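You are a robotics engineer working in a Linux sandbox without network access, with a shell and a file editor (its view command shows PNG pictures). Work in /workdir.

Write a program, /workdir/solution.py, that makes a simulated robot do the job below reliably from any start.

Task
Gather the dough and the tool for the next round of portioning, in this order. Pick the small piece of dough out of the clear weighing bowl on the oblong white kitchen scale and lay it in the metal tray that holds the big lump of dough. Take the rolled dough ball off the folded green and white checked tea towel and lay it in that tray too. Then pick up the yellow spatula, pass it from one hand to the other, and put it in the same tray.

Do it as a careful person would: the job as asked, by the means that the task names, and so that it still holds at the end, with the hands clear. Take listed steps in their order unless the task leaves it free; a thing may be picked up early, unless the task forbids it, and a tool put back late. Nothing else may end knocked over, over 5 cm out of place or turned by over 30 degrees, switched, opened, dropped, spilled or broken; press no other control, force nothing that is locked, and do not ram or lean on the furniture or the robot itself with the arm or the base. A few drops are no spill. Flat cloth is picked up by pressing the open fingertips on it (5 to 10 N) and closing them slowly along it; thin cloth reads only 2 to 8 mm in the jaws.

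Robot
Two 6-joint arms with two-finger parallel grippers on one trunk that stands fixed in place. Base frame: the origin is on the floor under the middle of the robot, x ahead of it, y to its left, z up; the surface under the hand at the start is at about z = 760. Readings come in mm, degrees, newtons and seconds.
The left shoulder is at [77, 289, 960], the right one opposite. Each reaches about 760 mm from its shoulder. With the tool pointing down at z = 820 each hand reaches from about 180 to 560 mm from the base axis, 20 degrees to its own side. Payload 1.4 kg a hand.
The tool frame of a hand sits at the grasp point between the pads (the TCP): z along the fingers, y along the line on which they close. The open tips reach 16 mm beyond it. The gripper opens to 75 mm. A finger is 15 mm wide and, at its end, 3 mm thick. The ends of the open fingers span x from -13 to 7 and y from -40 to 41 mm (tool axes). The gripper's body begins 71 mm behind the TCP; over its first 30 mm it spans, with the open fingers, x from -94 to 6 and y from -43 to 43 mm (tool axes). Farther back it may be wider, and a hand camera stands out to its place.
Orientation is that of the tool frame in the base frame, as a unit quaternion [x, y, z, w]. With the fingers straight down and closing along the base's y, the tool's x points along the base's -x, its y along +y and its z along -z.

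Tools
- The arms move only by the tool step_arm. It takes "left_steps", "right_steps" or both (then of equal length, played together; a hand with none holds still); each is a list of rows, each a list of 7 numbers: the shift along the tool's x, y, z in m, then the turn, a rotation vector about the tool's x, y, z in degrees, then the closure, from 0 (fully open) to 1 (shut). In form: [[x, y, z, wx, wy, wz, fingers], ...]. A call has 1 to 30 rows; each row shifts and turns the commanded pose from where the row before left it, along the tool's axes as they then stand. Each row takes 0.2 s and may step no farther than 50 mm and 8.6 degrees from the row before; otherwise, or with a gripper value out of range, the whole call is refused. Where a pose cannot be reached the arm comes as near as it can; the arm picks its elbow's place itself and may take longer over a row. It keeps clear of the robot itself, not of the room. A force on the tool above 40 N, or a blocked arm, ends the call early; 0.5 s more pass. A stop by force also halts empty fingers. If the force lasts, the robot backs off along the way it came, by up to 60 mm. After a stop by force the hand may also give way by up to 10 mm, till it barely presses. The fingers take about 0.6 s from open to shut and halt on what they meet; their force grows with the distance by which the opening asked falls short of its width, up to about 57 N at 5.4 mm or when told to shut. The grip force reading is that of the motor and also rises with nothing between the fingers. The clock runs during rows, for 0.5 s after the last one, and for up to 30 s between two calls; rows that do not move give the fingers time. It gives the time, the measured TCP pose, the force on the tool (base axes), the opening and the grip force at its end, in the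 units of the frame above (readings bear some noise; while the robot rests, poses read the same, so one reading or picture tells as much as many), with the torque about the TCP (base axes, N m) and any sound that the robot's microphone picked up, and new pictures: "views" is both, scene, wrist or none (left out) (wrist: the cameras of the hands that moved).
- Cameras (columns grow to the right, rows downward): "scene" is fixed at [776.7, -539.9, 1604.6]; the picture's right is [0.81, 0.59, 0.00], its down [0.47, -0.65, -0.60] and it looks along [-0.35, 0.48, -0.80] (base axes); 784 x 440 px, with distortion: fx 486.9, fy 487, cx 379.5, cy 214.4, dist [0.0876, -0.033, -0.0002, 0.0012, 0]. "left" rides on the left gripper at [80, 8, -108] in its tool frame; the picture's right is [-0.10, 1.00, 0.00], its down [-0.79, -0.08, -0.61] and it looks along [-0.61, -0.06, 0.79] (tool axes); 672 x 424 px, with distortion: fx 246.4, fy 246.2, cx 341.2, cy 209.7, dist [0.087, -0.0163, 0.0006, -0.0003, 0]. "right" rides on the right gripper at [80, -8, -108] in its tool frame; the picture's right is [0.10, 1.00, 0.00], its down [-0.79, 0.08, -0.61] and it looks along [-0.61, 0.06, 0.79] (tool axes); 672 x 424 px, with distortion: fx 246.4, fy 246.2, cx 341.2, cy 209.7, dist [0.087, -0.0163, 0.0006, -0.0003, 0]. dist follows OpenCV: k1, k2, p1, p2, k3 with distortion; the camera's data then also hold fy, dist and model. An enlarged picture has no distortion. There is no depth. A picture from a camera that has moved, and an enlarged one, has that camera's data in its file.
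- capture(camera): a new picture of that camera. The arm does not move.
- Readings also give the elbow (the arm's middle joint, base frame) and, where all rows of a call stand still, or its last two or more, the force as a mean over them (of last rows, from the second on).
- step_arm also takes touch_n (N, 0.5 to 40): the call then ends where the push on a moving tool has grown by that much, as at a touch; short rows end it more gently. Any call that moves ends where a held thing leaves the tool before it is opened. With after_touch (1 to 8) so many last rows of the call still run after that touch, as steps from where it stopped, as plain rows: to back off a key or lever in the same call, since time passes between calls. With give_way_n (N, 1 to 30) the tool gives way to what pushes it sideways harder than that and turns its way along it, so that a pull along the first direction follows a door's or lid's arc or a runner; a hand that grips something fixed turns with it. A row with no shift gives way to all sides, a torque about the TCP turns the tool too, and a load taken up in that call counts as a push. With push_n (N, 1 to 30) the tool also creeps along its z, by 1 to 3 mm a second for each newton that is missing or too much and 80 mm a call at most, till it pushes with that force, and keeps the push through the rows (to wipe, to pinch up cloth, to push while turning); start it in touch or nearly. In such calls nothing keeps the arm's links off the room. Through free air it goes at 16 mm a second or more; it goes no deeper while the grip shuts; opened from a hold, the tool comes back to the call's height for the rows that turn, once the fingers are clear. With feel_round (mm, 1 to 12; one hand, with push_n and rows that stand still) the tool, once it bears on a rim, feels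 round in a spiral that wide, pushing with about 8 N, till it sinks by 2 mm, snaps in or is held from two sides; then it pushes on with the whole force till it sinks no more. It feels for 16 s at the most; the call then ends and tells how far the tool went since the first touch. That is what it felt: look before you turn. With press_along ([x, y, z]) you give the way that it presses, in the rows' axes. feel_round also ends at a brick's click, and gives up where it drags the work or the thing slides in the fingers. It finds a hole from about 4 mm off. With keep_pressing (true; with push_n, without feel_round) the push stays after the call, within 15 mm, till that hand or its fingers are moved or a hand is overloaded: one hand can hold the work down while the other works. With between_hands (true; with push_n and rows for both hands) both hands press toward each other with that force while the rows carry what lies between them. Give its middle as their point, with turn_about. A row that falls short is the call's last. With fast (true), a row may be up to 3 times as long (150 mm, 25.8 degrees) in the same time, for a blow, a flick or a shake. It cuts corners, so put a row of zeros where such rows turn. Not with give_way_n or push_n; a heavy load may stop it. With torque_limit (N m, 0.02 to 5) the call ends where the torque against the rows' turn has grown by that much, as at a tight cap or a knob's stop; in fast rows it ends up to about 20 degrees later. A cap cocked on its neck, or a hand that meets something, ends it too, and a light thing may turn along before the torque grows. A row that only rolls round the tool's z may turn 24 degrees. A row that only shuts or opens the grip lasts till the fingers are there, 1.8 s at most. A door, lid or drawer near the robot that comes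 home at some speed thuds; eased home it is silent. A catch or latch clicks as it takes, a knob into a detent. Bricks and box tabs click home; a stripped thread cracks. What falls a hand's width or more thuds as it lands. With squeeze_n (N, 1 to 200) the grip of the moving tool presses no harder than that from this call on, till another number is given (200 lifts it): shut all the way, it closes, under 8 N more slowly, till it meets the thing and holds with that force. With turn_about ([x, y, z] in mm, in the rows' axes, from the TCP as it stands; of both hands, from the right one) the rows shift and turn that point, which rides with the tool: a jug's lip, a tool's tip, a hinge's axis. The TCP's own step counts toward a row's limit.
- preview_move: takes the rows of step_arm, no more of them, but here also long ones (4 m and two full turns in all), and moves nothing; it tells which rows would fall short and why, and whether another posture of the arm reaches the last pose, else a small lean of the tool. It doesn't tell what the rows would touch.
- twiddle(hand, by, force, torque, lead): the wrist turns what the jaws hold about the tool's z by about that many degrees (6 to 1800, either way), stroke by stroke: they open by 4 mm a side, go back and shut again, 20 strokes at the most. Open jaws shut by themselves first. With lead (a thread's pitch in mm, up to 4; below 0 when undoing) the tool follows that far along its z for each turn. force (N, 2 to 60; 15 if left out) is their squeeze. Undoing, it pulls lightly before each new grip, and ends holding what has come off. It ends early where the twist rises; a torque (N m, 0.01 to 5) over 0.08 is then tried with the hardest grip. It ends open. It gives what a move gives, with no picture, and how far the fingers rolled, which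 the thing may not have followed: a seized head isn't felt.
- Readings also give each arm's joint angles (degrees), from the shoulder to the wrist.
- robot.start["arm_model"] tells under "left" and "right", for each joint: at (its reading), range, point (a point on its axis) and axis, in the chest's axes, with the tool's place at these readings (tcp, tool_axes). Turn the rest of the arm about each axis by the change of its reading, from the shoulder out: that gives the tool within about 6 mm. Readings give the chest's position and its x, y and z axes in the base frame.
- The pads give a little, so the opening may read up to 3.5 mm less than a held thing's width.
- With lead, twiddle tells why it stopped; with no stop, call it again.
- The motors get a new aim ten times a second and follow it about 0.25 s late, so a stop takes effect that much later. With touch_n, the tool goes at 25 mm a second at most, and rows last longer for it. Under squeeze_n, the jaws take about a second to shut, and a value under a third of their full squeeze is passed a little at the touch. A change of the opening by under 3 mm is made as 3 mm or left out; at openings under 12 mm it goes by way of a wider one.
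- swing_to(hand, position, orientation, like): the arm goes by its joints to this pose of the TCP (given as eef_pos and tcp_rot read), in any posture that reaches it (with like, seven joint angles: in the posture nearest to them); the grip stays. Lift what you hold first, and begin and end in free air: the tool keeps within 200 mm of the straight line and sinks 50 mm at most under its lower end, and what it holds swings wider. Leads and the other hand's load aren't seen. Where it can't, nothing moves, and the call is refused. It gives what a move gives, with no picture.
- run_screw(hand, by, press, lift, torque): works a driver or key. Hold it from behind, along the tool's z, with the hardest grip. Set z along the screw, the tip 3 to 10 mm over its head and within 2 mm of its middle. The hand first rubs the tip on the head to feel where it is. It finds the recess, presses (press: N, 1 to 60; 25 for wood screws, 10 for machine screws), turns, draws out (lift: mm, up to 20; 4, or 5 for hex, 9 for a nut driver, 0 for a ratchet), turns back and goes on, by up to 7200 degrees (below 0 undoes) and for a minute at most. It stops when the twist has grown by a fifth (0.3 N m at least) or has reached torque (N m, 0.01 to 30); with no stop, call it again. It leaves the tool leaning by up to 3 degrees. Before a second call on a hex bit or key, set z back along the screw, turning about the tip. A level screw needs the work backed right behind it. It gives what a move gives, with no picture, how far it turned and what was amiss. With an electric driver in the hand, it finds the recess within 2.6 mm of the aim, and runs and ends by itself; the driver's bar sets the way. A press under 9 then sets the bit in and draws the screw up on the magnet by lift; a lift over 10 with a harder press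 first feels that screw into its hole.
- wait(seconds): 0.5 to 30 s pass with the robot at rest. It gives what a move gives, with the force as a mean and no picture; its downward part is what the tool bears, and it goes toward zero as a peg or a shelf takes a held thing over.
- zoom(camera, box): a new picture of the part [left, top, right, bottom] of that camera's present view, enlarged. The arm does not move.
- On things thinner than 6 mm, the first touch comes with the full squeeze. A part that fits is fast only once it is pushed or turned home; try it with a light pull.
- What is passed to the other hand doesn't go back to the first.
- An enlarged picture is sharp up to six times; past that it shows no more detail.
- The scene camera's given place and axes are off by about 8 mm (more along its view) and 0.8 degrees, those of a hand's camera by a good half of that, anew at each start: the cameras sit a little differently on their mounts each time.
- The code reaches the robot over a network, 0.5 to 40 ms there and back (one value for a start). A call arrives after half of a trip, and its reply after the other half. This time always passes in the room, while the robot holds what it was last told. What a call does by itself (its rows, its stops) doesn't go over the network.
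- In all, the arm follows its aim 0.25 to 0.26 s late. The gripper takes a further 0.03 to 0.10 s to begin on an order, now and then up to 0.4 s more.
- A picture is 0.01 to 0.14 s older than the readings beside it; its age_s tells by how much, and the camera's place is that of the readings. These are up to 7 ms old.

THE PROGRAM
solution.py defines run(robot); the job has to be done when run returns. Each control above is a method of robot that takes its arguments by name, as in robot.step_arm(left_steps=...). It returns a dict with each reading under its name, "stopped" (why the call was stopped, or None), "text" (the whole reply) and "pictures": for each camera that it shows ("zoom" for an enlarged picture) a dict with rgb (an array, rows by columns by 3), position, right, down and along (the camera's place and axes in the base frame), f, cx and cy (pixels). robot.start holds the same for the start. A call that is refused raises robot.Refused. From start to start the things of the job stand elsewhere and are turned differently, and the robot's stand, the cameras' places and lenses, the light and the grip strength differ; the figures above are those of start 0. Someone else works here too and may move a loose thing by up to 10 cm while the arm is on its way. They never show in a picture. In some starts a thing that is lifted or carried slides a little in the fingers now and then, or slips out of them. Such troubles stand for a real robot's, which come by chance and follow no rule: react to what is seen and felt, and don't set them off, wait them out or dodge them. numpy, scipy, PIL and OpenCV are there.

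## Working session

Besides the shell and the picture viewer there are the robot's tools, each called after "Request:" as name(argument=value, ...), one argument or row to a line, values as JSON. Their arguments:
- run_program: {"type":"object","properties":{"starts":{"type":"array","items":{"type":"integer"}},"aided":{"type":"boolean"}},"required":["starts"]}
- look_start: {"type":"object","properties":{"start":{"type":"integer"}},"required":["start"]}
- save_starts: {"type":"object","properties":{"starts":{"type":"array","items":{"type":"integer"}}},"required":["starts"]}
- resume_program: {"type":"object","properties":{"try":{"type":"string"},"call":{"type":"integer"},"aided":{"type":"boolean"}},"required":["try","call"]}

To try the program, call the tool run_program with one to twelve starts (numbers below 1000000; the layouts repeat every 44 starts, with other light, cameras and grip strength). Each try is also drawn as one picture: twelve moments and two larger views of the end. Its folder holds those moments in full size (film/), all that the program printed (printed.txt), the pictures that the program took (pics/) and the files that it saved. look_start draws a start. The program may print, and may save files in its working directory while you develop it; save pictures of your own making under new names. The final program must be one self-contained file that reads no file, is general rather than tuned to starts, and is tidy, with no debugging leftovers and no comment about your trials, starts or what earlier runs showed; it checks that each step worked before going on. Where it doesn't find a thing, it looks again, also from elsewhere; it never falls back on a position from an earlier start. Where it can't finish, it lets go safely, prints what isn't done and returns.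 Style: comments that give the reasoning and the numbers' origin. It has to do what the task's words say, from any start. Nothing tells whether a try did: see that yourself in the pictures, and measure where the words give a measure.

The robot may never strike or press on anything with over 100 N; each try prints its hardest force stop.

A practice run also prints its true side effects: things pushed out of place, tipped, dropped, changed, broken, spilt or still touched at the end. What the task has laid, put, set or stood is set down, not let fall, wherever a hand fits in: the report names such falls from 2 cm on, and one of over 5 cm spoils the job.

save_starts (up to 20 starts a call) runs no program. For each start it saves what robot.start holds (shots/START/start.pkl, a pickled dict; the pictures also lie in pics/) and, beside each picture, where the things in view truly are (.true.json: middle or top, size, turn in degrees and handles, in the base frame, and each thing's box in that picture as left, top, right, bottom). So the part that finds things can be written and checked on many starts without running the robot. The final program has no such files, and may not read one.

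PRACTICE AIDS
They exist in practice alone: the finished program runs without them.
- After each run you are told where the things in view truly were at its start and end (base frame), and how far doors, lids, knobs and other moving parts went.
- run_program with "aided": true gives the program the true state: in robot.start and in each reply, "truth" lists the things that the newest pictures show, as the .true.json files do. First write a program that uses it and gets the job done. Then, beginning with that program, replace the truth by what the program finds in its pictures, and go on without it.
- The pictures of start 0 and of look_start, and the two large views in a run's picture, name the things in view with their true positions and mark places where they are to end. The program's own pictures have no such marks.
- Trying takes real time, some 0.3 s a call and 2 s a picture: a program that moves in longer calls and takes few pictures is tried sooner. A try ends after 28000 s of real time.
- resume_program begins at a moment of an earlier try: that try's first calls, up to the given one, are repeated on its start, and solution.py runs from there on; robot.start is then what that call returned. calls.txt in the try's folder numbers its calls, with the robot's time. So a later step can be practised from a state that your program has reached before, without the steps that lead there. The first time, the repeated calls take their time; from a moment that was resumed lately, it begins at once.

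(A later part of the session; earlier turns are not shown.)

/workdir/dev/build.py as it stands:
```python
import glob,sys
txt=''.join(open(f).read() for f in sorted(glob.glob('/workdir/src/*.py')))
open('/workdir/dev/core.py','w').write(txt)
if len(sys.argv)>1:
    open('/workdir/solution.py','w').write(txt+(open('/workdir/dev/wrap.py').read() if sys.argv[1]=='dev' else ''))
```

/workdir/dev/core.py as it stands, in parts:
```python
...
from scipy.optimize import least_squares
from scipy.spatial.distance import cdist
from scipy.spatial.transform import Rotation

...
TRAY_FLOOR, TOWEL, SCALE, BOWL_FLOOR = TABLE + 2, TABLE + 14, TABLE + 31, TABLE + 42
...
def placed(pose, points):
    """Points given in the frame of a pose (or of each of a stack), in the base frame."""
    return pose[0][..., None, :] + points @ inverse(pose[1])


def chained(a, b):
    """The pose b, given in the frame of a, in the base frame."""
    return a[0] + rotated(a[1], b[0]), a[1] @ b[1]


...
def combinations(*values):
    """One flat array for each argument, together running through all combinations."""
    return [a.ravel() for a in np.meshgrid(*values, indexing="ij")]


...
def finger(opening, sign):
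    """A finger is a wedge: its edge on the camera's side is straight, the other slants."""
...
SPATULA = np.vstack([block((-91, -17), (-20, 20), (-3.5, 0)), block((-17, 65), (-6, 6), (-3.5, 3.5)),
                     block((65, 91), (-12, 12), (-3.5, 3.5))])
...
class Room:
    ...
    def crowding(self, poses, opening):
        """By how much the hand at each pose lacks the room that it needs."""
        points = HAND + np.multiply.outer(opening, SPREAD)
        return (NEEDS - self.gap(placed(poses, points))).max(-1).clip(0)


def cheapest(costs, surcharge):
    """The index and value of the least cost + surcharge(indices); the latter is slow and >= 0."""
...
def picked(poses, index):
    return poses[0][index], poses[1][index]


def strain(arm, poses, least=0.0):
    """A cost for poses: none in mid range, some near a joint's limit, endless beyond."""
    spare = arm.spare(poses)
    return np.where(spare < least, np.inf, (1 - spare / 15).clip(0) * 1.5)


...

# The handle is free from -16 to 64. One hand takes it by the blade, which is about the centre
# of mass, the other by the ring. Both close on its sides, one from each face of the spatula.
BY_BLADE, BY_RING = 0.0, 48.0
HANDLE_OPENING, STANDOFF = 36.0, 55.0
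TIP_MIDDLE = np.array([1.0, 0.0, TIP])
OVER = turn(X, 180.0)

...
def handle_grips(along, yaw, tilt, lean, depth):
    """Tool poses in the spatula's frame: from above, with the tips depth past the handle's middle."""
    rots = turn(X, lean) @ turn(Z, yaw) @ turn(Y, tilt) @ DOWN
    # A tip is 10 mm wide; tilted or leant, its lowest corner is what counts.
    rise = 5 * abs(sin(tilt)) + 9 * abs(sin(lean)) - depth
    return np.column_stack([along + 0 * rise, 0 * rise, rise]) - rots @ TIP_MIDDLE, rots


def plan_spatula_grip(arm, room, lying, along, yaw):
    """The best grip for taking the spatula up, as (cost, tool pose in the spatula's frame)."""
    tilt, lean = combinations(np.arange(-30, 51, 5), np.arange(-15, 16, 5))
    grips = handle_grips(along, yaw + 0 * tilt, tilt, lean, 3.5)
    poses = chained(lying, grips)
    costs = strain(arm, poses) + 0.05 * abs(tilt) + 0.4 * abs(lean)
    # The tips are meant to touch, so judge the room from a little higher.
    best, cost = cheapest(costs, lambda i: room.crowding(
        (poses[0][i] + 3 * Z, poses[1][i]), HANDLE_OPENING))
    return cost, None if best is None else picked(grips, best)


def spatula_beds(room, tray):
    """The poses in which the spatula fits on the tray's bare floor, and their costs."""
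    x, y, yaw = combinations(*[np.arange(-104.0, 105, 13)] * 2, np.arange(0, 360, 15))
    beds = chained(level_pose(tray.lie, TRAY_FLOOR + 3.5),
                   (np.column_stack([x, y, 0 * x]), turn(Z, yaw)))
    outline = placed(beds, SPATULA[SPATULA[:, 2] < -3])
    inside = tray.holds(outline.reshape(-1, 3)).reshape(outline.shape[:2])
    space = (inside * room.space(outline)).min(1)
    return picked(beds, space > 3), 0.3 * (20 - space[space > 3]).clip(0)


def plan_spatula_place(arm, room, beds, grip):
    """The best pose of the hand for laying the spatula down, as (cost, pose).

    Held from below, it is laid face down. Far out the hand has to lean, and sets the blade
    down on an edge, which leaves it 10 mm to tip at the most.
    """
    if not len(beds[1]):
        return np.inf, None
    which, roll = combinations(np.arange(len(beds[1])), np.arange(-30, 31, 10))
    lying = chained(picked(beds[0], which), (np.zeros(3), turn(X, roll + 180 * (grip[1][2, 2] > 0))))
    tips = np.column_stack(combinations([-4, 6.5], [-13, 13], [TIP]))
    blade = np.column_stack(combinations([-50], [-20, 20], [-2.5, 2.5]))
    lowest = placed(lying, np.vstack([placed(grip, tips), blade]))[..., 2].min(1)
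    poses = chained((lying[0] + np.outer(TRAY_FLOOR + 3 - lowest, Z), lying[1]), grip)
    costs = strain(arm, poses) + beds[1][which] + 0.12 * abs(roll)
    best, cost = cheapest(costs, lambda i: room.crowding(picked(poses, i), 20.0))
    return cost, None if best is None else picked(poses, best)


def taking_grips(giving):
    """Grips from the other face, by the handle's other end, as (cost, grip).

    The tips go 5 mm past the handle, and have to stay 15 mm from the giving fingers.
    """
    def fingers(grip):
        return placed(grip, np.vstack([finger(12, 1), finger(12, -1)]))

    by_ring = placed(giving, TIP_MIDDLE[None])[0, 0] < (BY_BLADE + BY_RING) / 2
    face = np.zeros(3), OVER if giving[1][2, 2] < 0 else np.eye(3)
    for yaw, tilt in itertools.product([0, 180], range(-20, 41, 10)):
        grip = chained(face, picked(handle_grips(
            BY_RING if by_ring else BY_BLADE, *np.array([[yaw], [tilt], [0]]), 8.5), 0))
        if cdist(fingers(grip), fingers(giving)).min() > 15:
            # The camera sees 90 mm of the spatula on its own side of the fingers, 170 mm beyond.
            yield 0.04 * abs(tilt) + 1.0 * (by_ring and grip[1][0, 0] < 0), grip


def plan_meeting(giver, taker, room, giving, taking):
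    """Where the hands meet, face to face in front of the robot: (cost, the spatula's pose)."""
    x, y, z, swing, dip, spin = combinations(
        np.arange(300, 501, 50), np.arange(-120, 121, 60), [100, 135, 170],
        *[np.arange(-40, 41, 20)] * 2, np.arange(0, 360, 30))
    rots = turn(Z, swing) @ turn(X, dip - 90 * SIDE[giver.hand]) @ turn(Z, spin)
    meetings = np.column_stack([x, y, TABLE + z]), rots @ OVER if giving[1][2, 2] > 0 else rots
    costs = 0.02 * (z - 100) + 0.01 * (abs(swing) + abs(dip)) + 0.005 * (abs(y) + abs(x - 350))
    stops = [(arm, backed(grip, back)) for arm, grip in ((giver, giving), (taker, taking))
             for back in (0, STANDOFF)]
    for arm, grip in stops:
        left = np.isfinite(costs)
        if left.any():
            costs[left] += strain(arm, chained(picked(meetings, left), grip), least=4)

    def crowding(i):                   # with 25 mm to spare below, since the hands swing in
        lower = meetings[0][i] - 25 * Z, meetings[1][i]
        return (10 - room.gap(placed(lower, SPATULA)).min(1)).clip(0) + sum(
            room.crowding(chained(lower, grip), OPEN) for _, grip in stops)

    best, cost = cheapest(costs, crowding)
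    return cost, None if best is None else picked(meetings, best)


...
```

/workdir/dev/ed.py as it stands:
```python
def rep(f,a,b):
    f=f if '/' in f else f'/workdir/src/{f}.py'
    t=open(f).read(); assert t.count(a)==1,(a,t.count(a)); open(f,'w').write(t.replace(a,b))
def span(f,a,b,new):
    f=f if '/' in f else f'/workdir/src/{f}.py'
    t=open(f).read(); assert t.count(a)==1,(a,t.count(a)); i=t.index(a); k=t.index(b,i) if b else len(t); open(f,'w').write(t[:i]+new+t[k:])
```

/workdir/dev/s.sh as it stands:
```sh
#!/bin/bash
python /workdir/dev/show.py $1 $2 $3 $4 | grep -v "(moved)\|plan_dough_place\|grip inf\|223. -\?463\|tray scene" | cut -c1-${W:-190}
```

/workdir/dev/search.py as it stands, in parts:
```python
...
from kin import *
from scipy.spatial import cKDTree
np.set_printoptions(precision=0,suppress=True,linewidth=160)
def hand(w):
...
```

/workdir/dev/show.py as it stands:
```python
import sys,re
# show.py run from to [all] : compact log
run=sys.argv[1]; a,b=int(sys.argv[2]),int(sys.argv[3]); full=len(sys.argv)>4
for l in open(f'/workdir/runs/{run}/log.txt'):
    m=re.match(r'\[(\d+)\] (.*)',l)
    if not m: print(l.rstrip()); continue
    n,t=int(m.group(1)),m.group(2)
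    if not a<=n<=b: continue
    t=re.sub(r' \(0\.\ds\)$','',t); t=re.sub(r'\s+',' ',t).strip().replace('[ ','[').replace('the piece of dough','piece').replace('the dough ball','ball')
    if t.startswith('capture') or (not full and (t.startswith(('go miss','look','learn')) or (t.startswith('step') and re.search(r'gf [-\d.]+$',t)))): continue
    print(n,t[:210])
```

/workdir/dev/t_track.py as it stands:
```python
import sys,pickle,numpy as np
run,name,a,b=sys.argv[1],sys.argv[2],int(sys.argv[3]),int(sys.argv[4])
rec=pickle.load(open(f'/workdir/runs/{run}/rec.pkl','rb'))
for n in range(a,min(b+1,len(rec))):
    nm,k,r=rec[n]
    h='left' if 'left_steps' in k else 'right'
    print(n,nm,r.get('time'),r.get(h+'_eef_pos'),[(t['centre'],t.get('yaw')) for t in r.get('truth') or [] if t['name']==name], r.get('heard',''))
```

```bash
cd /workdir; dev/s.sh 020_start4 109 122 all; echo ...; dev/s.sh 020_start4 136 166 all | grep -v "go miss"; ls runs/020_start4/pics | sed -n 1,100p | tr '\n' ' '; cat dev/mont.py
```

```text
109 step r 4 rows -> [220.3 -465.5 1017.2] F [0.3 0.8 0.3] w 36.1 gf 0.1
110 step r 30 rows -> [434.4 -72.7 947.2] F [-6.4 -1.7 2.6] w 36.1 gf 0.0
111 step r 10 rows -> [399.4 27.4 936.8] F [-2.1 -2.4 1.7] w 36.1 gf 0.1
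111 go miss [2.3 -0.5 2. ]
111 travel right [397.9 36. 939.5] tilt 90 q [26. 31. 128. -70. 63. -4.] miss [2.3 -0.5 2. ]
112 fitted right [395.6 127. 895.8] yaw 93.1 x.z 0.95 y.z -0.04 err [-1.4 10. 5.8] true yaw 94.0 change [0.5 -3.8 10.5] [-1.8 -2.5 0. ]
113 step r 13 rows -> [396.1 68.1 944.8] F [1.2 0. -3.3] w 36.1 gf 0.1
113 go miss [1.6 0.1 1.7]
113 settle right miss [1.6 0.1 1.7] rot [0.2 -0.5 -0.3]
114 fitted right [395.5 130.6 896.6] yaw 92.9 x.z 0.93 y.z -0.06 err [-1.5 13.6 6.6] true yaw 94.0 change [-0.3 -0.3 3.7] [-3.3 3.1 0.4]
115 step r 7 rows -> [393.6 79.2 939.4] F [0.8 0.2 2.6] w 36.1 gf 0.1
115 go miss [-0.3 -1.6 -1. ]
115 settle right miss [-0.3 -1.6 -1. ] rot [0. 0.1 -0.1]
116 step r 8 rows -> [396.2 97.4 943.1] F [-2.8 -2.8 1. ] w 36.1 gf 0.0
116 go miss [1. 0.6 2.5]
117 step r 4 rows -> [395.9 98. 940.8] F [0.1 0. 1.4] w 36.1 gf 0.1
117 go miss [0.7 0.8 -0.5]
117 settle right miss [0.7 0.8 -0.5] rot [0. 0.2 -0.2]
118 step r 4 rows -> [395.8 97.4 939.3] F [1. 0.3 2.5] w 24.6 gf 33.3
119 step r 4 rows -> [395.6 97.6 939.2] F [0.4 0.3 1.9] w 36.5 gf 0.1
120 step r 8 rows -> [392.3 71.8 937.1] F [1.6 2.4 -2.5] w 36.5 gf 0.0
120 go miss [0.1 -0.4 -0.9]
121 step r 30 rows -> [271.5 -453.5 1009.2] F [-1.5 3.1 -2.8] w 36.5 gf 0.0
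122 step r 9 rows -> [223. -469.4 1018.1] F [-1.4 1.8 -1.2] w 36.5 gf 0.1
122 go miss [2.2 -1.8 0.1]
...
136 step r 7 rows -> [395. 100.7 938.9] F [-3. -2.3 2.7] w 36.1 gf 0.0
137 step r 4 rows -> [396.2 100.4 940.8] F [0.3 0.4 -2.4] w 36.1 gf 0.1
137 settle right miss [-0.6 -0.4 -0.3] rot [-0.1 -0.2 0.1]
138 step r 4 rows -> [397. 99.9 941. ] F [-2.4 -0.7 0. ] w 24.8 gf 34.0
139 step r 4 rows -> [397.4 100.2 941.4] F [-1. 0. -2.7] w 35.7 gf 0.1
140 step r 8 rows -> [395. 77.2 938.9] F [3.2 3.1 -2.3] w 35.7 gf 0.0
141 step r 30 rows -> [283.9 -449. 1007. ] F [1. 3.1 -0.8] w 35.7 gf 0.1
142 step r 10 rows -> [222.2 -468.1 1016.6] F [-1.7 3.3 -1.2] w 35.7 gf 0.1
143 step r 4 rows -> [222.1 -467.9 1016.3] F [-1.9 2.6 -2.1] w 74.8 gf 0.1
143 withdraw
144 step l 4 rows -> [400. 130.2 893.1] F [1.5 0.9 -0.8] w 10.7 gf 30.0
145 fitted left [398.8 120.8 892.7] yaw 92.3 x.z 0.94 y.z -0.01 err [1.8 -0.2 1.7] true yaw 93.0 change [-0.1 -0.1 0.1] [0.1 0.1 -0.1]
145 follow_grip True grip [0.9 -0.1 15.3] [-0.5 3.9 -56.9]
145 plan_pass left give [0.9 -0.1 15.3] take [54.4 -0. -7.9] meet [400. 120. 895.]
146 step l 4 rows -> [400. 128.4 893.4] F [2.7 1.1 -1.1] w 10.7 gf 30.4
146 travel left [399.9 134. 901.1] tilt 70 q [-6. 17. 122. 18. -66. -68.] miss [-1.2 -1. -2. ]
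147 step l 4 rows -> [400. 128.4 893.4] F [3.5 1.8 -1.3] w 10.7 gf 30.1
148 fitted left [399.4 118.9 893.2] yaw 93.0 x.z 0.94 y.z -0.02 err [1.4 -2.1 1.2] true yaw 92.0 change [0.1 0.6 -0. ] [-0.9 -0.4 0.6]
148 follow_grip True grip [1. -0.9 15.3] [-0.9 4.8 -56.8]
149 step r 4 rows -> [221.5 -468.6 1016.6] F [-0.4 2.4 -0.9] w 35.9 gf 0.0
150 step r 30 rows -> [425. -35.7 946.6] F [-5. -1.1 0.5] w 35.9 gf 0.0
151 step r 9 rows -> [398.4 31.5 939.2] F [-2.5 -0.9 1.3] w 35.9 gf 0.2
151 travel right [399.7 38.7 942.9] tilt 89 q [26. 30. 126. -65. 64. -1.] miss [-0.8 0.4 0.4]
152 fitted right [396. 129.7 897.3] yaw 92.4 x.z 0.95 y.z -0.03 err [-2. 8.7 5.3] true yaw 93.0 change [0.3 -3.6 11.5] [-1.7 -1.2 -0.3]
153 step r 13 rows -> [394.7 70.1 947. ] F [-1.6 -1.7 -0.6] w 35.9 gf 0.0
153 settle right miss [-0.6 -0.6 2.4] rot [0.3 -0.3 0.2]
154 fitted right [395.9 134.8 898.2] yaw 90.5 x.z 0.92 y.z -0.01 err [-2.1 13.8 6.2] true yaw 93.0 change [-0.8 -0.4 5.1] [1.1 5. -0.4]
155 step r 7 rows -> [396.2 83.9 940.2] F [-2.7 -1.8 1.9] w 35.9 gf 0.1
155 settle right miss [1. 0.8 0. ] rot [-0.2 0.2 -0.2]
156 step r 7 rows -> [394.8 98.9 940.7] F [-2.9 -1.3 1.3] w 35.9 gf 0.1
156 settle right miss [-1.3 -0. -0.1] rot [0.2 -0.1 -0. ]
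157 step r 4 rows -> [396.2 98.6 935.7] F [-3.2 -2. 0.9] w 10.3 gf 31.4
158 step l 4 rows -> [399.1 128.1 893.7] F [3.2 1. -0.3] w 35.7 gf 0.0
159 step l 11 rows -> [392.5 181.4 910.3] F [-4.7 -2.5 -0.6] w 35.7 gf 0.0
160 step l 30 rows -> [242.7 456.2 1011.9] F [0.3 -0.6 -1.1] w 35.7 gf 0.1
161 step l 8 rows -> [221.9 465.9 1020.4] F [2.4 1. -0.8] w 35.7 gf 0.2
162 step l 4 rows -> [221.7 465.9 1021. ] F [1.9 1.6 1.1] w 74.8 gf 0.1
163 step r 4 rows -> [396.2 99.1 936.3] F [-1.8 -1.7 -0.1] w 10.3 gf 30.8
164 fitted right [395.8 133.4 899.8] yaw 90.1 x.z 0.95 y.z -0.01 err [-1.2 12.4 7.8] true yaw 92.0 change [2.3 -0.3 -0.7] [-0.2 -4.8 -0.3]
164 follow_grip True grip [46.7 0.8 -13.4] [-15.3 0. 54.9]
165 step r 30 rows -> [512.7 -41. 860.6] F [-5.8 -0.9 0.9] w 10.3 gf 30.9
166 step r 23 rows -> [557.7 -135.5 818. ] F [-7.3 -1. 1.2] w 10.3 gf 30.8
166 travel right [558.8 -128.2 821.5] tilt 16 q [8. 64. 48. 67. 16. -98.] miss [0. 0.9 -2.1]
000_left.json 000_left.png 000_right.json 000_right.png 000_scene.json 000_scene.png 004_scene.json 004_scene.png 007_left.json 007_left.png 009_left.json 009_left.png 012_left.json 012_left.png 016_right.json 016_right.png 019_right.json 019_right.png 021_right.json 021_right.png 024_scene.json 024_scene.png 027_right.json 027_right.png 034_scene.json 034_scene.png 037_scene.json 037_scene.png 045_scene.json 045_scene.png 048_right.json 048_right.png 052_right.json 052_right.png 054_right.json 054_right.png 058_right.json 058_right.png 068_right.json 068_right.png 074_scene.json 074_scene.png 075_right.json 075_right.png 082_right.json 082_right.png 084_right.json 084_right.png 087_right.json 087_right.png 089_right.json 089_right.png 092_right.json 092_right.png 099_right.json 099_right.png 104_scene.json 104_scene.png 105_right.json 105_right.png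 112_right.json 112_right.png 114_scene.json 114_scene.png 116_left.json 116_left.png 118_left.json 118_left.png 122_left.json 122_left.png 127_left.json 127_left.png 132_left.json 132_left.png 137_right.json 137_right.png 139_right.json 139_right.png 151_left.json 151_left.png 155_left.json 155_left.png 159_right.json 159_right.png 161_right.json 161_right.png 174_left.json 174_left.png 177_left.json 177_left.png 182_right.json 182_right.png 184_right.json 184_right.png 195_right.json 195_right.png 198_scene.json 198_scene.png 200_right.json 200_right.png import sys,cv2,numpy as np
# mont.py out cols width files...
out,cols,w=sys.argv[1],int(sys.argv[2]),int(sys.argv[3])
ims=[]
for f in sys.argv[4:]:
    im=cv2.imread(f); h=int(w*0.63)
    s=min(w/im.shape[1],h/im.shape[0])
    im=cv2.resize(im,None,fx=s,fy=s,interpolation=cv2.INTER_AREA if s<1 else cv2.INTER_CUBIC)
    c=np.zeros((h,w,3),np.uint8); c[:im.shape[0],:im.shape[1]]=im[:h,:w]
    p=f.split('/'); cv2.putText(c,(p[-3][:14]+'/' if len(p)>2 else '')+p[-1][:-4],(3,14),0,0.45,(0,0,255),1)
    ims.append(c)
while len(ims)%cols: ims.append(ims[0]*0)
cv2.imwrite(out,np.vstack([np.hstack(ims[i:i+cols]) for i in range(0,len(ims),cols)]))
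```

```bash
cd /workdir; P=runs/020_start4/pics; python dev/mont.py dev/m1.png 2 672 $P/132_left.png $P/137_right.png $P/139_right.png $P/195_right.png
```

```text
(no output)
```

View /workdir/dev/m1.png

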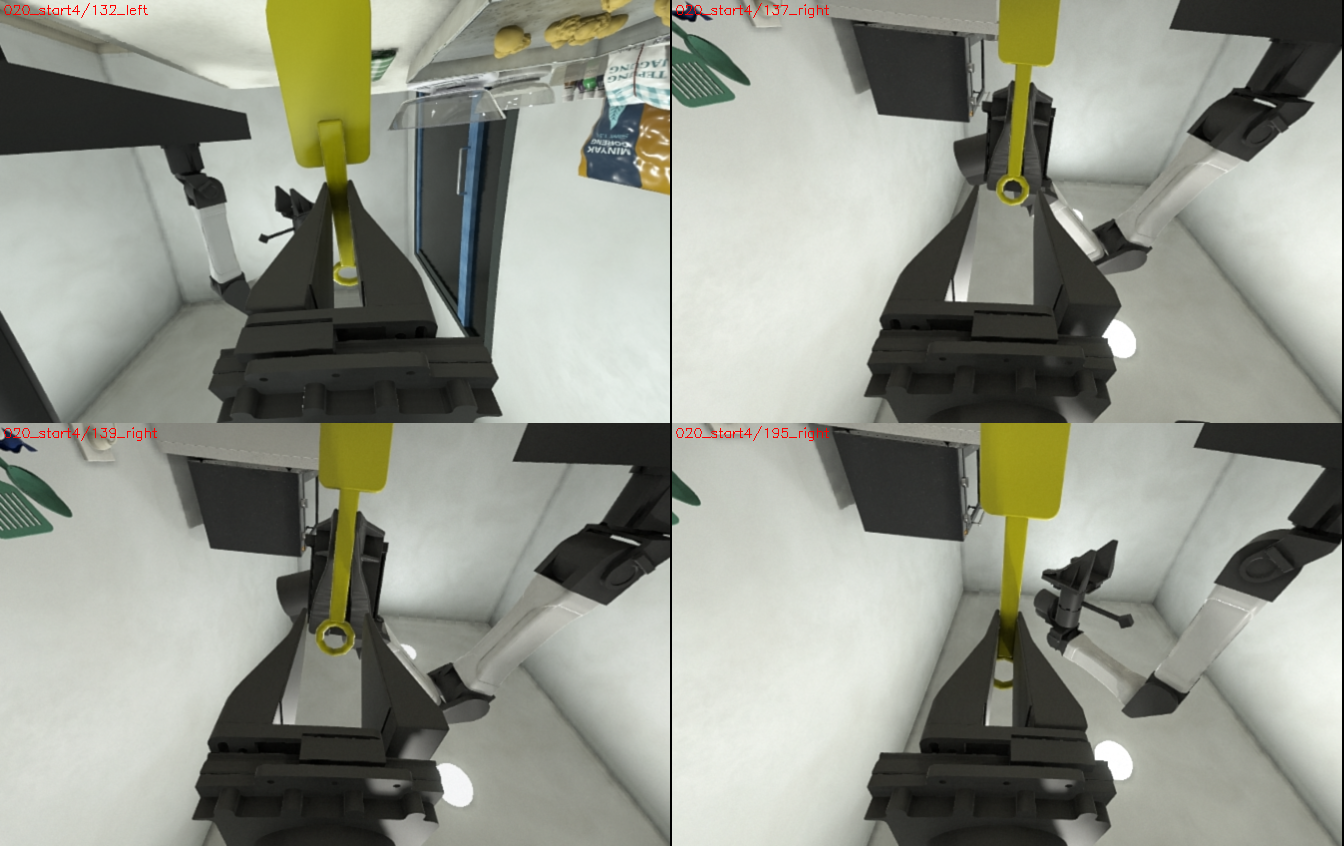

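```bash
cd /workdir; dev/s.sh 020_start4 166 177 all | grep -v "go miss"; python dev/t_track.py 020_start4 spatula 166 174; echo; dev/s.sh 020_start5 114 183 | grep -v "^[0-9]* withdraw"
```

```text
166 step r 23 rows -> [557.7 -135.5 818. ] F [-7.3 -1. 1.2] w 10.3 gf 30.8
166 travel right [558.8 -128.2 821.5] tilt 16 q [8. 64. 48. 67. 16. -98.] miss [0. 0.9 -2.1]
167 look ('scene', 38, 30)
168 step r 4 rows -> [557.9 -135.6 818. ] F [-7. -0.8 -0.4] w 10.3 gf 30.5
169 fitted right [556.5 -80.7 808.5] yaw 93.4 x.z -0.10 y.z 0.00 err [2.5 7.3 0.5] true yaw 93.0 change [0.7 0.3 -2.2] [-0.1 -5.4 0.8]
169 follow_grip True grip [44.8 -0.1 -15.6] [-10. 0.1 56.1]
170 step r 13 rows -> [568.7 -129.9 785.7] F [-9.3 -1.3 1.4] w 10.1 gf 30.2
171 step r 5 rows -> [568.8 -128.4 781.4] F [-12.6 -2. 2.3] w 10.1 gf 30.9
171 settle right miss [-0.8 2. 0.3] rot [0.7 0.1 0.1]
172 step r 4 rows -> [568.6 -129.2 782.3] F [-0.6 -0.7 -0.3] w 23.9 gf 0.1
173 step r 8 rows -> [568.2 -132.3 805.9] F [-3.7 0.1 -1.8] w 23.9 gf 0.2
174 step r 8 rows -> [568.2 -133.1 852.4] F [-3.1 0.7 -2.5] w 23.9 gf 0.2
175 step r 4 rows -> [570.5 -133.1 860.5] F [-3.9 0.4 -1. ] w 74.5 gf 0.0
176 step r 27 rows -> [220.6 -465.7 1016.9] F [2.4 -2.1 1.4] w 74.5 gf 0.1
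177 look ('scene', 53, 46)
177 spot scene True [566.2 -76.3 763.3] yaw 93.8 x.z 0.00 y.z -0.00 err [-0.8 7.7 -2.7] true yaw 93.0
177 deliver the spatula done (12.0s)
177 withdraw
166 step_arm 383.3 [557.7, -135.5, 818.0] [([554.0, -87.0, 808.0], 93.0)] 
167 capture None None [([554.0, -87.0, 808.0], 93.0)] 
168 step_arm 386.4 [557.9, -135.6, 818.0] [([554.0, -88.0, 808.0], 93.0)] 
169 capture None None [([554.0, -88.0, 808.0], 93.0)] 
170 step_arm 389.9 [568.7, -129.9, 785.7] [([566.0, -86.0, 773.0], 93.0)] 
171 step_arm 391.9 [568.8, -128.4, 781.4] [([566.0, -84.0, 770.0], 93.0)] 
172 step_arm 394.3 [568.6, -129.2, 782.3] [([567.0, -84.0, 766.0], 93.0)] 
173 step_arm 396.4 [568.2, -132.3, 805.9] [([567.0, -84.0, 766.0], 93.0)] 
174 step_arm 398.6 [568.2, -133.1, 852.4] [([567.0, -84.0, 766.0], 93.0)] 

115 spot scene True [251. 189.9 763.3] yaw -14.3 x.z -0.01 y.z 0.00 err [-4. 0.9 0.3] true yaw -15.0
115 plan_pass right give [47. 0. 12.5] take [-4.5 -0. -8.6] meet [500. 60. 895.] (1.7s)
117 travel right [196.2 169.8 885.5] tilt 0 q [68. 58. 40. 83. 1. -81.] miss [0.8 -0.2 1.7]
118 fitted right [251.5 192. 763.3] yaw -14.4 x.z -0.01 y.z -0.00 err [-3.5 3. 0.3] true yaw -15.0 change [0. -2.2 0. ] [-0.2 0.3 -0. ]
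118 spot right True [251.5 192. 763.3] yaw -14.4 x.z -0.01 y.z -0.00 err [-3.5 3. 0.3] true yaw -15.0
120 fitted right [251.8 192. 762.8] yaw -14.2 x.z -0.01 y.z -0.01 err [-3.2 3. -0.2] true yaw -15.0 change [-0.3 -0. -0.5] [-0.1 -0.1 0.2]
120 spot right True [251.8 192. 762.8] yaw -14.2 x.z -0.01 y.z -0.01 err [-3.2 3. -0.2] true yaw -15.0
123 fitted right [253.9 191.8 762.5] yaw -14.6 x.z -0.01 y.z -0.01 err [-1.1 2.8 -0.5] true yaw -15.0 change [-2.1 -0.3 -0.4] [-0. 0.3 -0.4]
123 spot right True [253.9 191.8 762.5] yaw -14.6 x.z -0.01 y.z -0.01 err [-1.1 2.8 -0.5] true yaw -15.0
128 step r 10 rows -> [218.1 200.8 819.1] F [0.4 2.1 -1.7] w 0.0 gf 30.2 stopped in row 10 (right hand): the held thing left the tool; the commanded pose is now the measured one
129 follow_grip False grip [47. 0. 12.5] [0. 0. -57.]
135 spot scene True [251.9 196.5 763.3] yaw -15.5 x.z -0.01 y.z -0.00 err [-3.1 0.5 0.3] true yaw -16.0
135 plan_pass right give [-1. 1.4 13.2] take [43.5 -0. -8.6] meet [350. 60. 930.] (2.1s)
137 travel right [240.5 164.2 886.5] tilt 5 q [63. 54. 47. 75. 2. -77.] miss [1.6 0.4 2.1]
138 fitted right [252. 198. 762.5] yaw -15.1 x.z -0.00 y.z -0.00 err [-3. 2. -0.5] true yaw -16.0 change [0.3 -1.4 -0.7] [-0.1 -0.3 0.4]
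138 spot right True [252. 198. 762.5] yaw -15.1 x.z -0.00 y.z -0.00 err [-3. 2. -0.5] true yaw -16.0
140 fitted right [252.7 197.9 762.6] yaw -15.2 x.z -0.00 y.z -0.00 err [-2.3 1.9 -0.4] true yaw -16.0 change [-0.7 -0.1 0.1] [-0.1 0. -0. ]
140 spot right True [252.7 197.9 762.6] yaw -15.2 x.z -0.00 y.z -0.00 err [-2.3 1.9 -0.4] true yaw -16.0
143 fitted right [252.9 198.6 763.5] yaw -15.6 x.z -0.01 y.z -0.01 err [-2.1 2.6 0.5] true yaw -16.0 change [-0.1 -0.7 0.9] [-0. 0.2 -0.4]
143 spot right True [252.9 198.6 763.5] yaw -15.6 x.z -0.01 y.z -0.01 err [-2.1 2.6 0.5] true yaw -16.0
150 fitted right [260.6 202. 810.6] yaw -15.2 x.z 0.03 y.z -0.05 err [-0.4 2. 5.6] true yaw -16.0 change [2.2 -0.3 -0.2] [-1.7 -2.6 0.3]
150 follow_grip True grip [-2.6 1.3 13.6] [-2.6 -3.2 -56.8]
150 plan_pass right give [-2.6 1.3 13.6] take [43.5 -0. -8.6] meet [400. 60. 930.]
153 travel right [398.4 46.4 932.4] tilt 89 q [29. 34. 130. -70. 65. 64.] miss [-0.1 -0.8 -2.5]
155 fitted right [399.9 61. 927.3] yaw -179.9 x.z -0.50 y.z 0.86 err [-5.1 2. 5.3] true yaw -178.0 change [-0.3 0.6 -1.8] [-3.9 0.2 -0. ]
155 follow_grip True grip [-2.4 -0.3 15.4] [-2.4 0.7 -56.9]
157 travel left [419. 121.1 911.3] tilt 83 q [-2. 39. 136. -67. -67. 102.] miss [0.1 -1.9 -1.6]
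158 fitted left [402.4 56.3 927.3] yaw 179.8 x.z -0.49 y.z 0.87 err [-2.6 -2.7 5.3] true yaw -179.0 change [2.1 0.9 4.8] [1.5 -0.3 0.7]
159 settle left miss [-1.7 -0.7 -0.8] rot [-0. 0.4 -0.3]
160 fitted left [402.6 56.1 926.6] yaw -179.8 x.z -0.50 y.z 0.86 err [-2.4 -2.9 4.6] true yaw -179.0 change [0.5 -0.5 0.1] [0.1 0.4 -0.5]
161 settle left miss [-0.4 0.1 -0.8] rot [-0.1 -0.1 -0.1]
162 settle left miss [-0.4 -0.6 0.1] rot [0. -0.1 -0.2]
170 fitted left [407.2 50.9 925.4] yaw -179.0 x.z -0.50 y.z 0.87 err [3.2 -7.1 4.4] true yaw -179.0 change [4.3 1.7 5.3] [1.8 0.7 0.4]
170 follow_grip True grip [39.3 -2.4 -12.1] [18.7 1.5 53.8]
173 travel left [569.8 316.5 822.7] tilt 19 q [2. 53. 64. 44. -4. -11.] miss [-2.3 0.1 -2.7]
176 fitted left [527.7 323.6 810.2] yaw 171.4 x.z -0.01 y.z -0.04 err [-2.3 3.6 -4.8] true yaw 170.0 change [-0.8 -1.4 -1.8] [2.2 0.2 -1.7]
176 follow_grip True grip [40.2 -0.2 -10.1] [18.4 4.2 53.8]
177 settle left miss [0.3 -0. -1.2] rot [0. 0.1 -0. ]
183 spot scene True [532.6 323. 764. ] yaw 168.6 x.z -0.01 y.z 0.00 err [-7.4 4. -2. ] true yaw 169.0
183 deliver the spatula done (11.4s)
```

```bash
cd /workdir; dev/s.sh 020_start5 123 129 all; python dev/t_track.py 020_start5 spatula 123 130;  dev/s.sh 020_start5 143 150 all; python dev/t_track.py 020_start5 spatula 143 150; python dev/t_track.py 020_start5 spatula 175 181; dev/s.sh 020_start5 80 113
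```

```text
123 fitted right [253.9 191.8 762.5] yaw -14.6 x.z -0.01 y.z -0.01 err [-1.1 2.8 -0.5] true yaw -15.0 change [-2.1 -0.3 -0.4] [-0. 0.3 -0.4]
123 spot right True [253.9 191.8 762.5] yaw -14.6 x.z -0.01 y.z -0.01 err [-1.1 2.8 -0.5] true yaw -15.0
124 step r 14 rows -> [211.6 197.2 782.5] F [-3.7 -7.1 2.9] w 35.9 gf 0.0
124 go miss [-0.1 -2.4 8.9]
125 step r 4 rows -> [212.1 199.4 782.4] F [0. 0.7 2.9] w 10.1 gf 31.6
126 step r 5 rows -> [211.3 198.3 783.6] F [0.7 3.9 -1. ] w 10.1 gf 31.1
126 go miss [-1. -1.6 -7. ]
127 step r 5 rows -> [215.4 199.7 782.6] F [-4.1 -7.2 0.5] w 10.1 gf 30.7
127 go miss [-1.5 1.7 -0.5]
128 step r 10 rows -> [218.1 200.8 819.1] F [0.4 2.1 -1.7] w 0.0 gf 30.2 stopped in row 10 (right hand): the held thing left the tool; the commanded pose is now the measured one
128 withdraw
129 step r 4 rows -> [217.6 200.8 818.7] F [0. -0.2 0.8] w 0.0 gf 29.7
129 follow_grip False grip [47. 0. 12.5] [0. 0. -57.]
123 capture None None [([255.0, 189.0, 763.0], -15.0)] 
124 step_arm 293.1 [211.6, 197.2, 782.5] [([255.0, 189.0, 763.0], -15.0)] 
125 step_arm 295.5 [212.1, 199.4, 782.4] [([255.0, 189.0, 763.0], -14.0)] 
126 step_arm 297.0 [211.3, 198.3, 783.6] [([254.0, 188.0, 763.0], -15.0)] 
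127 step_arm 298.5 [215.4, 199.7, 782.6] [([258.0, 190.0, 763.0], -14.0)] 
128 step_arm 300.8 [218.1, 200.8, 819.1] [([255.0, 196.0, 763.0], -16.0)] 
129 step_arm 302.1 [217.6, 200.8, 818.7] [([255.0, 196.0, 763.0], -16.0)] 
130 step_arm 303.7 [217.3, 200.7, 818.5] [([255.0, 196.0, 763.0], -16.0)] 
143 fitted right [252.9 198.6 763.5] yaw -15.6 x.z -0.01 y.z -0.01 err [-2.1 2.6 0.5] true yaw -16.0 change [-0.1 -0.7 0.9] [-0. 0.2 -0.4]
143 spot right True [252.9 198.6 763.5] yaw -15.6 x.z -0.01 y.z -0.01 err [-2.1 2.6 0.5] true yaw -16.0
144 step r 14 rows -> [257.4 191.6 783. ] F [-3.9 -8.7 3.2] w 36.1 gf 0.5
144 go miss [0.7 -2.7 7.4]
145 step r 4 rows -> [259.4 196.5 782.7] F [-2.6 -6.3 1.9] w 10.9 gf 32.7
146 step r 5 rows -> [260.6 195.9 790.7] F [-0.4 -0.3 -2.7] w 10.9 gf 32.4
146 go miss [1.9 -0.2 0.3]
147 step r 5 rows -> [266.6 197.1 791.2] F [-3.5 -3.5 1.5] w 10.9 gf 32.7
147 go miss [-1. 1.2 0.1]
148 step r 10 rows -> [266.6 195.1 824.3] F [-2.7 -3.7 -0.1] w 10.9 gf 32.6
148 go miss [-0.7 -0.7 -1.2]
149 step r 4 rows -> [266.6 195.1 824.3] F [-3.2 -4.4 0.2] w 10.9 gf 32.7
150 fitted right [260.6 202. 810.6] yaw -15.2 x.z 0.03 y.z -0.05 err [-0.4 2. 5.6] true yaw -16.0 change [2.2 -0.3 -0.2] [-1.7 -2.6 0.3]
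150 follow_grip True grip [-2.6 1.3 13.6] [-2.6 -3.2 -56.8]
150 plan_pass right give [-2.6 1.3 13.6] take [43.5 -0. -8.6] meet [400. 60. 930.]
143 capture None None [([255.0, 196.0, 763.0], -16.0)] 
144 step_arm 338.9 [257.4, 191.6, 783.0] [([255.0, 196.0, 763.0], -16.0)] 
145 step_arm 341.0 [259.4, 196.5, 782.7] [([257.0, 199.0, 763.0], -16.0)] 
146 step_arm 342.5 [260.6, 195.9, 790.7] [([257.0, 199.0, 770.0], -16.0)] 
147 step_arm 344.0 [266.6, 197.1, 791.2] [([262.0, 201.0, 771.0], -16.0)] 
148 step_arm 346.5 [266.6, 195.1, 824.3] [([261.0, 200.0, 805.0], -16.0)] 
149 step_arm 347.8 [266.6, 195.1, 824.3] [([261.0, 200.0, 805.0], -16.0)] 
150 capture None None [([261.0, 200.0, 805.0], -16.0)] 
175 step_arm 415.0 [573.6, 312.8, 819.2] [([530.0, 320.0, 815.0], 170.0)] 
176 capture None None [([530.0, 320.0, 815.0], 170.0)] 
177 step_arm 418.4 [583.7, 310.6, 781.7] [([540.0, 319.0, 777.0], 168.0)] 
178 step_arm 420.4 [583.4, 308.1, 782.5] [([540.0, 319.0, 766.0], 169.0)] 
179 step_arm 422.5 [572.9, 311.4, 802.2] [([540.0, 319.0, 766.0], 169.0)] 
180 step_arm 424.6 [573.1, 309.8, 846.7] [([540.0, 319.0, 766.0], 169.0)] 
181 step_arm 426.9 [572.9, 309.7, 845.9] [([540.0, 319.0, 766.0], 169.0)] 
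84 spot piece left True mark 46 used True [537. 250. 773.5] err [-6. 2. 2.5] size 14.9 slim 1.63
84 deliver piece done (18.4s)
84 plan_dough_grip 0.1 left [496.9 108.9 794.5] tilt 3 q [-25. 66. 46. 64. 2. 0.] radius 13.0 focus [0. 0. 0.] crowd 0.0 open 40
84 plan_dough_grip 0.8 right [494.4 105.3 794.1] tilt 30 q [42. 69. 42. 39. 1. 2.] radius 13.0 focus [0. 0. 0.] crowd 0.0 open 40
85 travel left [440.6 122.5 1010. ] tilt 20 q [-26. 26. 67. 66. 2. 0.] miss [1.5 1.1 0.6]
86 spot ball left True mark 9 used True [498.3 108.5 785.4] err [-3.7 2.5 -0.6] size 14.5 slim 1.11
86 plan_dough_grip 0.3 left [498.4 109. 794.4] tilt 0 q [-30. 59. 59. 60. 1. -75.] radius 13.8 focus [-2.2 -5.9 0. ] crowd 0.0 open 42
86 plan_dough_grip 0.9 right [495.2 105. 794. ] tilt 30 q [42. 69. 41. 40. 4. 7.] radius 13.8 focus [-2.2 -5.9 0. ] crowd 0.0 open 42
87 travel left [477.7 118. 904.4] tilt 0 q [-30. 48. 55. 76. 1. -75.] miss [0.1 0.1 1.4]
88 spot ball left True mark 9 used True [498.2 108.5 785.4] err [-3.8 2.5 -0.6] size 14.2 slim 1.13
90 spot ball left True mark 9 used True [498.2 108.5 785.4] err [-3.8 2.5 -0.6] size 14.1 slim 1.09
93 spot ball left True mark 9 used False [498.2 108.5 785.4] err [-3.8 2.5 -0.6]
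96 settle left miss [0.7 0.5 3.7] rot [0. -0.2 0. ]
101 follow_grip True [0.9 -0. 14. ]
105 travel left [450.8 398.6 831. ] tilt 0 q [13. 46. 76. 57. 1. 0.] miss [-0.7 -0.8 -1. ]
107 follow_grip True [-1.7 0. 12.1]
108 settle left miss [-1.4 -0.7 -2.1] rot [-0.4 0.1 0.2]
113 spot ball left True mark 47 used True [446.6 391.9 773.5] err [-6.4 2.9 -2.5] size 13.8 slim 1.09
113 deliver ball done (4.2s)
```

```bash
cd /workdir; cat > /tmp/e2.py <<'E'
import sys; sys.path.insert(0,'/workdir/dev')
from ed import *
span('g_plan',"# The handle is free from -16","HANDLE_OPENING, STANDOFF",'''# The handle is free from -16 to 64. One hand takes it by the blade, which is about the centre
# of mass, the other by the ring. Both close on its sides, one from each face of the spatula.
BY_BLADE, BY_RING = 0.0, 48.0
WIDE_PARTS = SPATULA[abs(SPATULA[:, 1]) > 7]
CLAMP = np.vstack([points[points[:, 2] > -30] for points in (finger(12, 1), finger(12, -1))])
''')
span('g_plan',"def plan_spatula_grip","def spatula_beds",'''def leeway(grips, points):
    """How far the fingers, shut on the handle in each of some grips, stay from points."""
    return cKDTree(points).query(placed(grips, CLAMP))[0].min(-1)


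def plan_spatula_grip(arm, room, lying, along, yaw):
    """The best grip for taking the spatula up, as (cost, tool pose in the spatula's frame)."""
    tilt, lean = combinations(np.arange(-30, 51, 5), np.arange(-15, 16, 5))
    grips = handle_grips(along, yaw + 0 * tilt, tilt, lean, 3.5)
    poses = chained(lying, grips)
    costs = (strain(arm, poses) + 0.05 * abs(tilt) + 0.4 * abs(lean)
             + 0.5 * (7 - leeway(grips, WIDE_PARTS)).clip(0))
    # The tips are meant to touch, so judge the room from a little higher.
    best, cost = cheapest(costs, lambda i: room.crowding(
        (poses[0][i] + 3 * Z, poses[1][i]), HANDLE_OPENING))
    return cost, None if best is None else picked(grips, best)


''')
span('g_plan',"def taking_grips","def plan_meeting",'''def taking_grips(giving):
    """Grips from the other face, with the tips 5 mm past the handle, as (cost, grip).

    One camera tells the distance to 5 mm only, so the fingers keep as far as they can from the
    blade, the ring and, with 4 mm more, the giving fingers.
    """
    face = np.zeros(3), OVER if giving[1][2, 2] < 0 else np.eye(3)
    along = np.arange(-8.0, 60, 2)
    for yaw, tilt in itertools.product([0, 180], range(-20, 41, 10)):
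        grips = chained(face, handle_grips(along, yaw + 0 * along, tilt + 0 * along, 0 * along, 8.5))
        free = np.minimum(leeway(grips, WIDE_PARTS), leeway(grips, placed(giving, CLAMP)) - 4)
        grip = picked(grips, free.argmax())
        # The camera sees 90 mm of the spatula on its own side of the fingers, 170 mm beyond.
        blind = grip[0][0] > 20 and grip[1][0, 0] < 0
        if free.max() > 8:
            yield 0.02 * abs(tilt) + 0.4 * max(15 - free.max(), 0) + blind, grip


''')
rep('g_plan',"np.outer(TRAY_FLOOR + 3 - lowest, Z)","np.outer(TRAY_FLOOR - lowest, Z)")
rep('g_plan',"""    best, cost = cheapest(costs, lambda i: room.crowding(picked(poses, i), 20.0))""","""    best, cost = cheapest(costs, lambda i: room.crowding((poses[0][i] + 3 * Z, poses[1][i]), 20.0))""")
rep('a_base',"from scipy.spatial.distance import cdist\n","from scipy.spatial import cKDTree\n")
E
python /tmp/e2.py; python dev/build.py dev; grep -n cdist src/*.py; cat > dev/t_take.py <<'E'
from t_plan import *
np.set_printoptions(precision=1)
for along in (BY_BLADE,BY_RING):
  for yaw in (0,180):
    g=picked(handle_grips(along,*np.array([[yaw],[0],[0]]),3.5),0)
    print('give',along,yaw,'leeway %.0f'%leeway(g,WIDE_PARTS))
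    for c,t in taking_grips(g):
        print('    %.1f'%c,'tip',placed(t,TIP_MIDDLE[None])[0],'x',t[1][:,0],'wide %.0f giver %.0f'%(leeway(t,WIDE_PARTS),leeway(t,placed(g,CLAMP))))
E
cd dev; python t_take.py; ls
```

```text
give 0.0 0 leeway 12
    2.4 tip [44.   0.   6.8] x [-0.9  0.   0.3] wide 12 giver 18
    3.0 tip [40.   0.   7.6] x [-1.   0.   0.2] wide 12 giver 14
    3.4 tip [38.   0.   8.5] x [-1.  0.  0.] wide 10 giver 13
    1.1 tip [40.   0.   6.8] x [0.9 0.  0.3] wide 15 giver 17
    0.8 tip [42.   0.   7.6] x [1.  0.  0.2] wide 15 giver 18
    0.5 tip [44.   0.   8.5] x [ 1.  0. -0.] wide 16 giver 18
    1.9 tip [48.   0.   7.6] x [ 1.   0.  -0.2] wide 12 giver 15
give 0.0 180 leeway 7
    1.4 tip [38.   0.   6.8] x [-0.9  0.   0.3] wide 18 giver 22
    1.2 tip [34.   0.   7.6] x [-1.   0.   0.2] wide 17 giver 21
    1.1 tip [30.   0.   8.5] x [-1.  0.  0.] wide 15 giver 19
    2.6 tip [28.   0.   7.6] x [-1.  -0.  -0.2] wide 11 giver 17
    0.4 tip [36.   0.   6.8] x [0.9 0.  0.3] wide 18 giver 21
    0.2 tip [40.   0.   7.6] x [1.  0.  0.2] wide 17 giver 20
    0.5 tip [46.   0.   8.5] x [ 1.  0. -0.] wide 14 giver 19
    1.9 tip [50.   0.   7.6] x [ 1.   0.  -0.2] wide 11 giver 16
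give 48.0 0 leeway 5
    0.4 tip [12.   0.   6.8] x [-0.9  0.   0.3] wide 18 giver 21
    0.2 tip [8.  0.  7.6] x [-1.   0.   0.2] wide 17 giver 20
    0.5 tip [4.  0.  8.5] x [-1.  0.  0.] wide 16 giver 18
    1.8 tip [-2.   0.   7.6] x [-1.  -0.  -0.2] wide 11 giver 16
    0.4 tip [10.   0.   6.8] x [0.9 0.  0.3] wide 18 giver 22
    0.2 tip [14.   0.   7.6] x [1.  0.  0.2] wide 17 giver 21
    0.1 tip [18.   0.   8.5] x [ 1.  0. -0.] wide 15 giver 19
    1.6 tip [20.   0.   7.6] x [ 1.   0.  -0.2] wide 11 giver 17
give 48.0 180 leeway 12
    1.1 tip [8.  0.  6.8] x [-0.9  0.   0.3] wide 15 giver 17
    0.8 tip [6.  0.  7.6] x [-1.   0.   0.2] wide 15 giver 18
    0.5 tip [4.  0.  8.5] x [-1.  0.  0.] wide 16 giver 18
    1.8 tip [-2.   0.   7.6] x [-1.  -0.  -0.2] wide 11 giver 16
    1.4 tip [4.  0.  6.8] x [0.9 0.  0.3] wide 12 giver 18
    2.0 tip [8.  0.  7.6] x [1.  0.  0.2] wide 12 giver 14
    2.4 tip [10.   0.   8.5] x [ 1.  0. -0.] wide 10 giver 13
__pycache__
an1.py
an2.py
an3.py
an4.py
an5.py
an6.py
ba.py
ba_19_left.txt
ba_19_right.txt
ba_24_left.txt
ba_24_right.txt
ba_31_left.txt
ba_31_right.txt
build.py
camerr.py
capt.py
cmd2.py
cmd3.py
cmdtrack.py
col.py
core.py
crop.py
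ed.py
exp1.py
exp2.py
exp3.py
exp4.py
fitmodel.py
fitmodel2.py
fric.py
fric2.py
k0.py
kin.py
m1.png
m2.png
mont.py
montage.py
mv.py
replay.py
s.sh
search.py
show.py
t1.py
t_blob.py
t_cal.py
t_direct.py
t_far.py
t_far2.py
t_geo.py
t_hist.py
t_marks.py
t_pinch.py
t_plan.py
t_rim.py
t_rimreach.py
t_slide.py
t_spat.py
t_spplan.py
t_stroke.py
t_take.py
t_tip.py
t_tip2.py
t_track.py
t_veil.py
tab.py
truecam.py
warm.py
wrap.py
```

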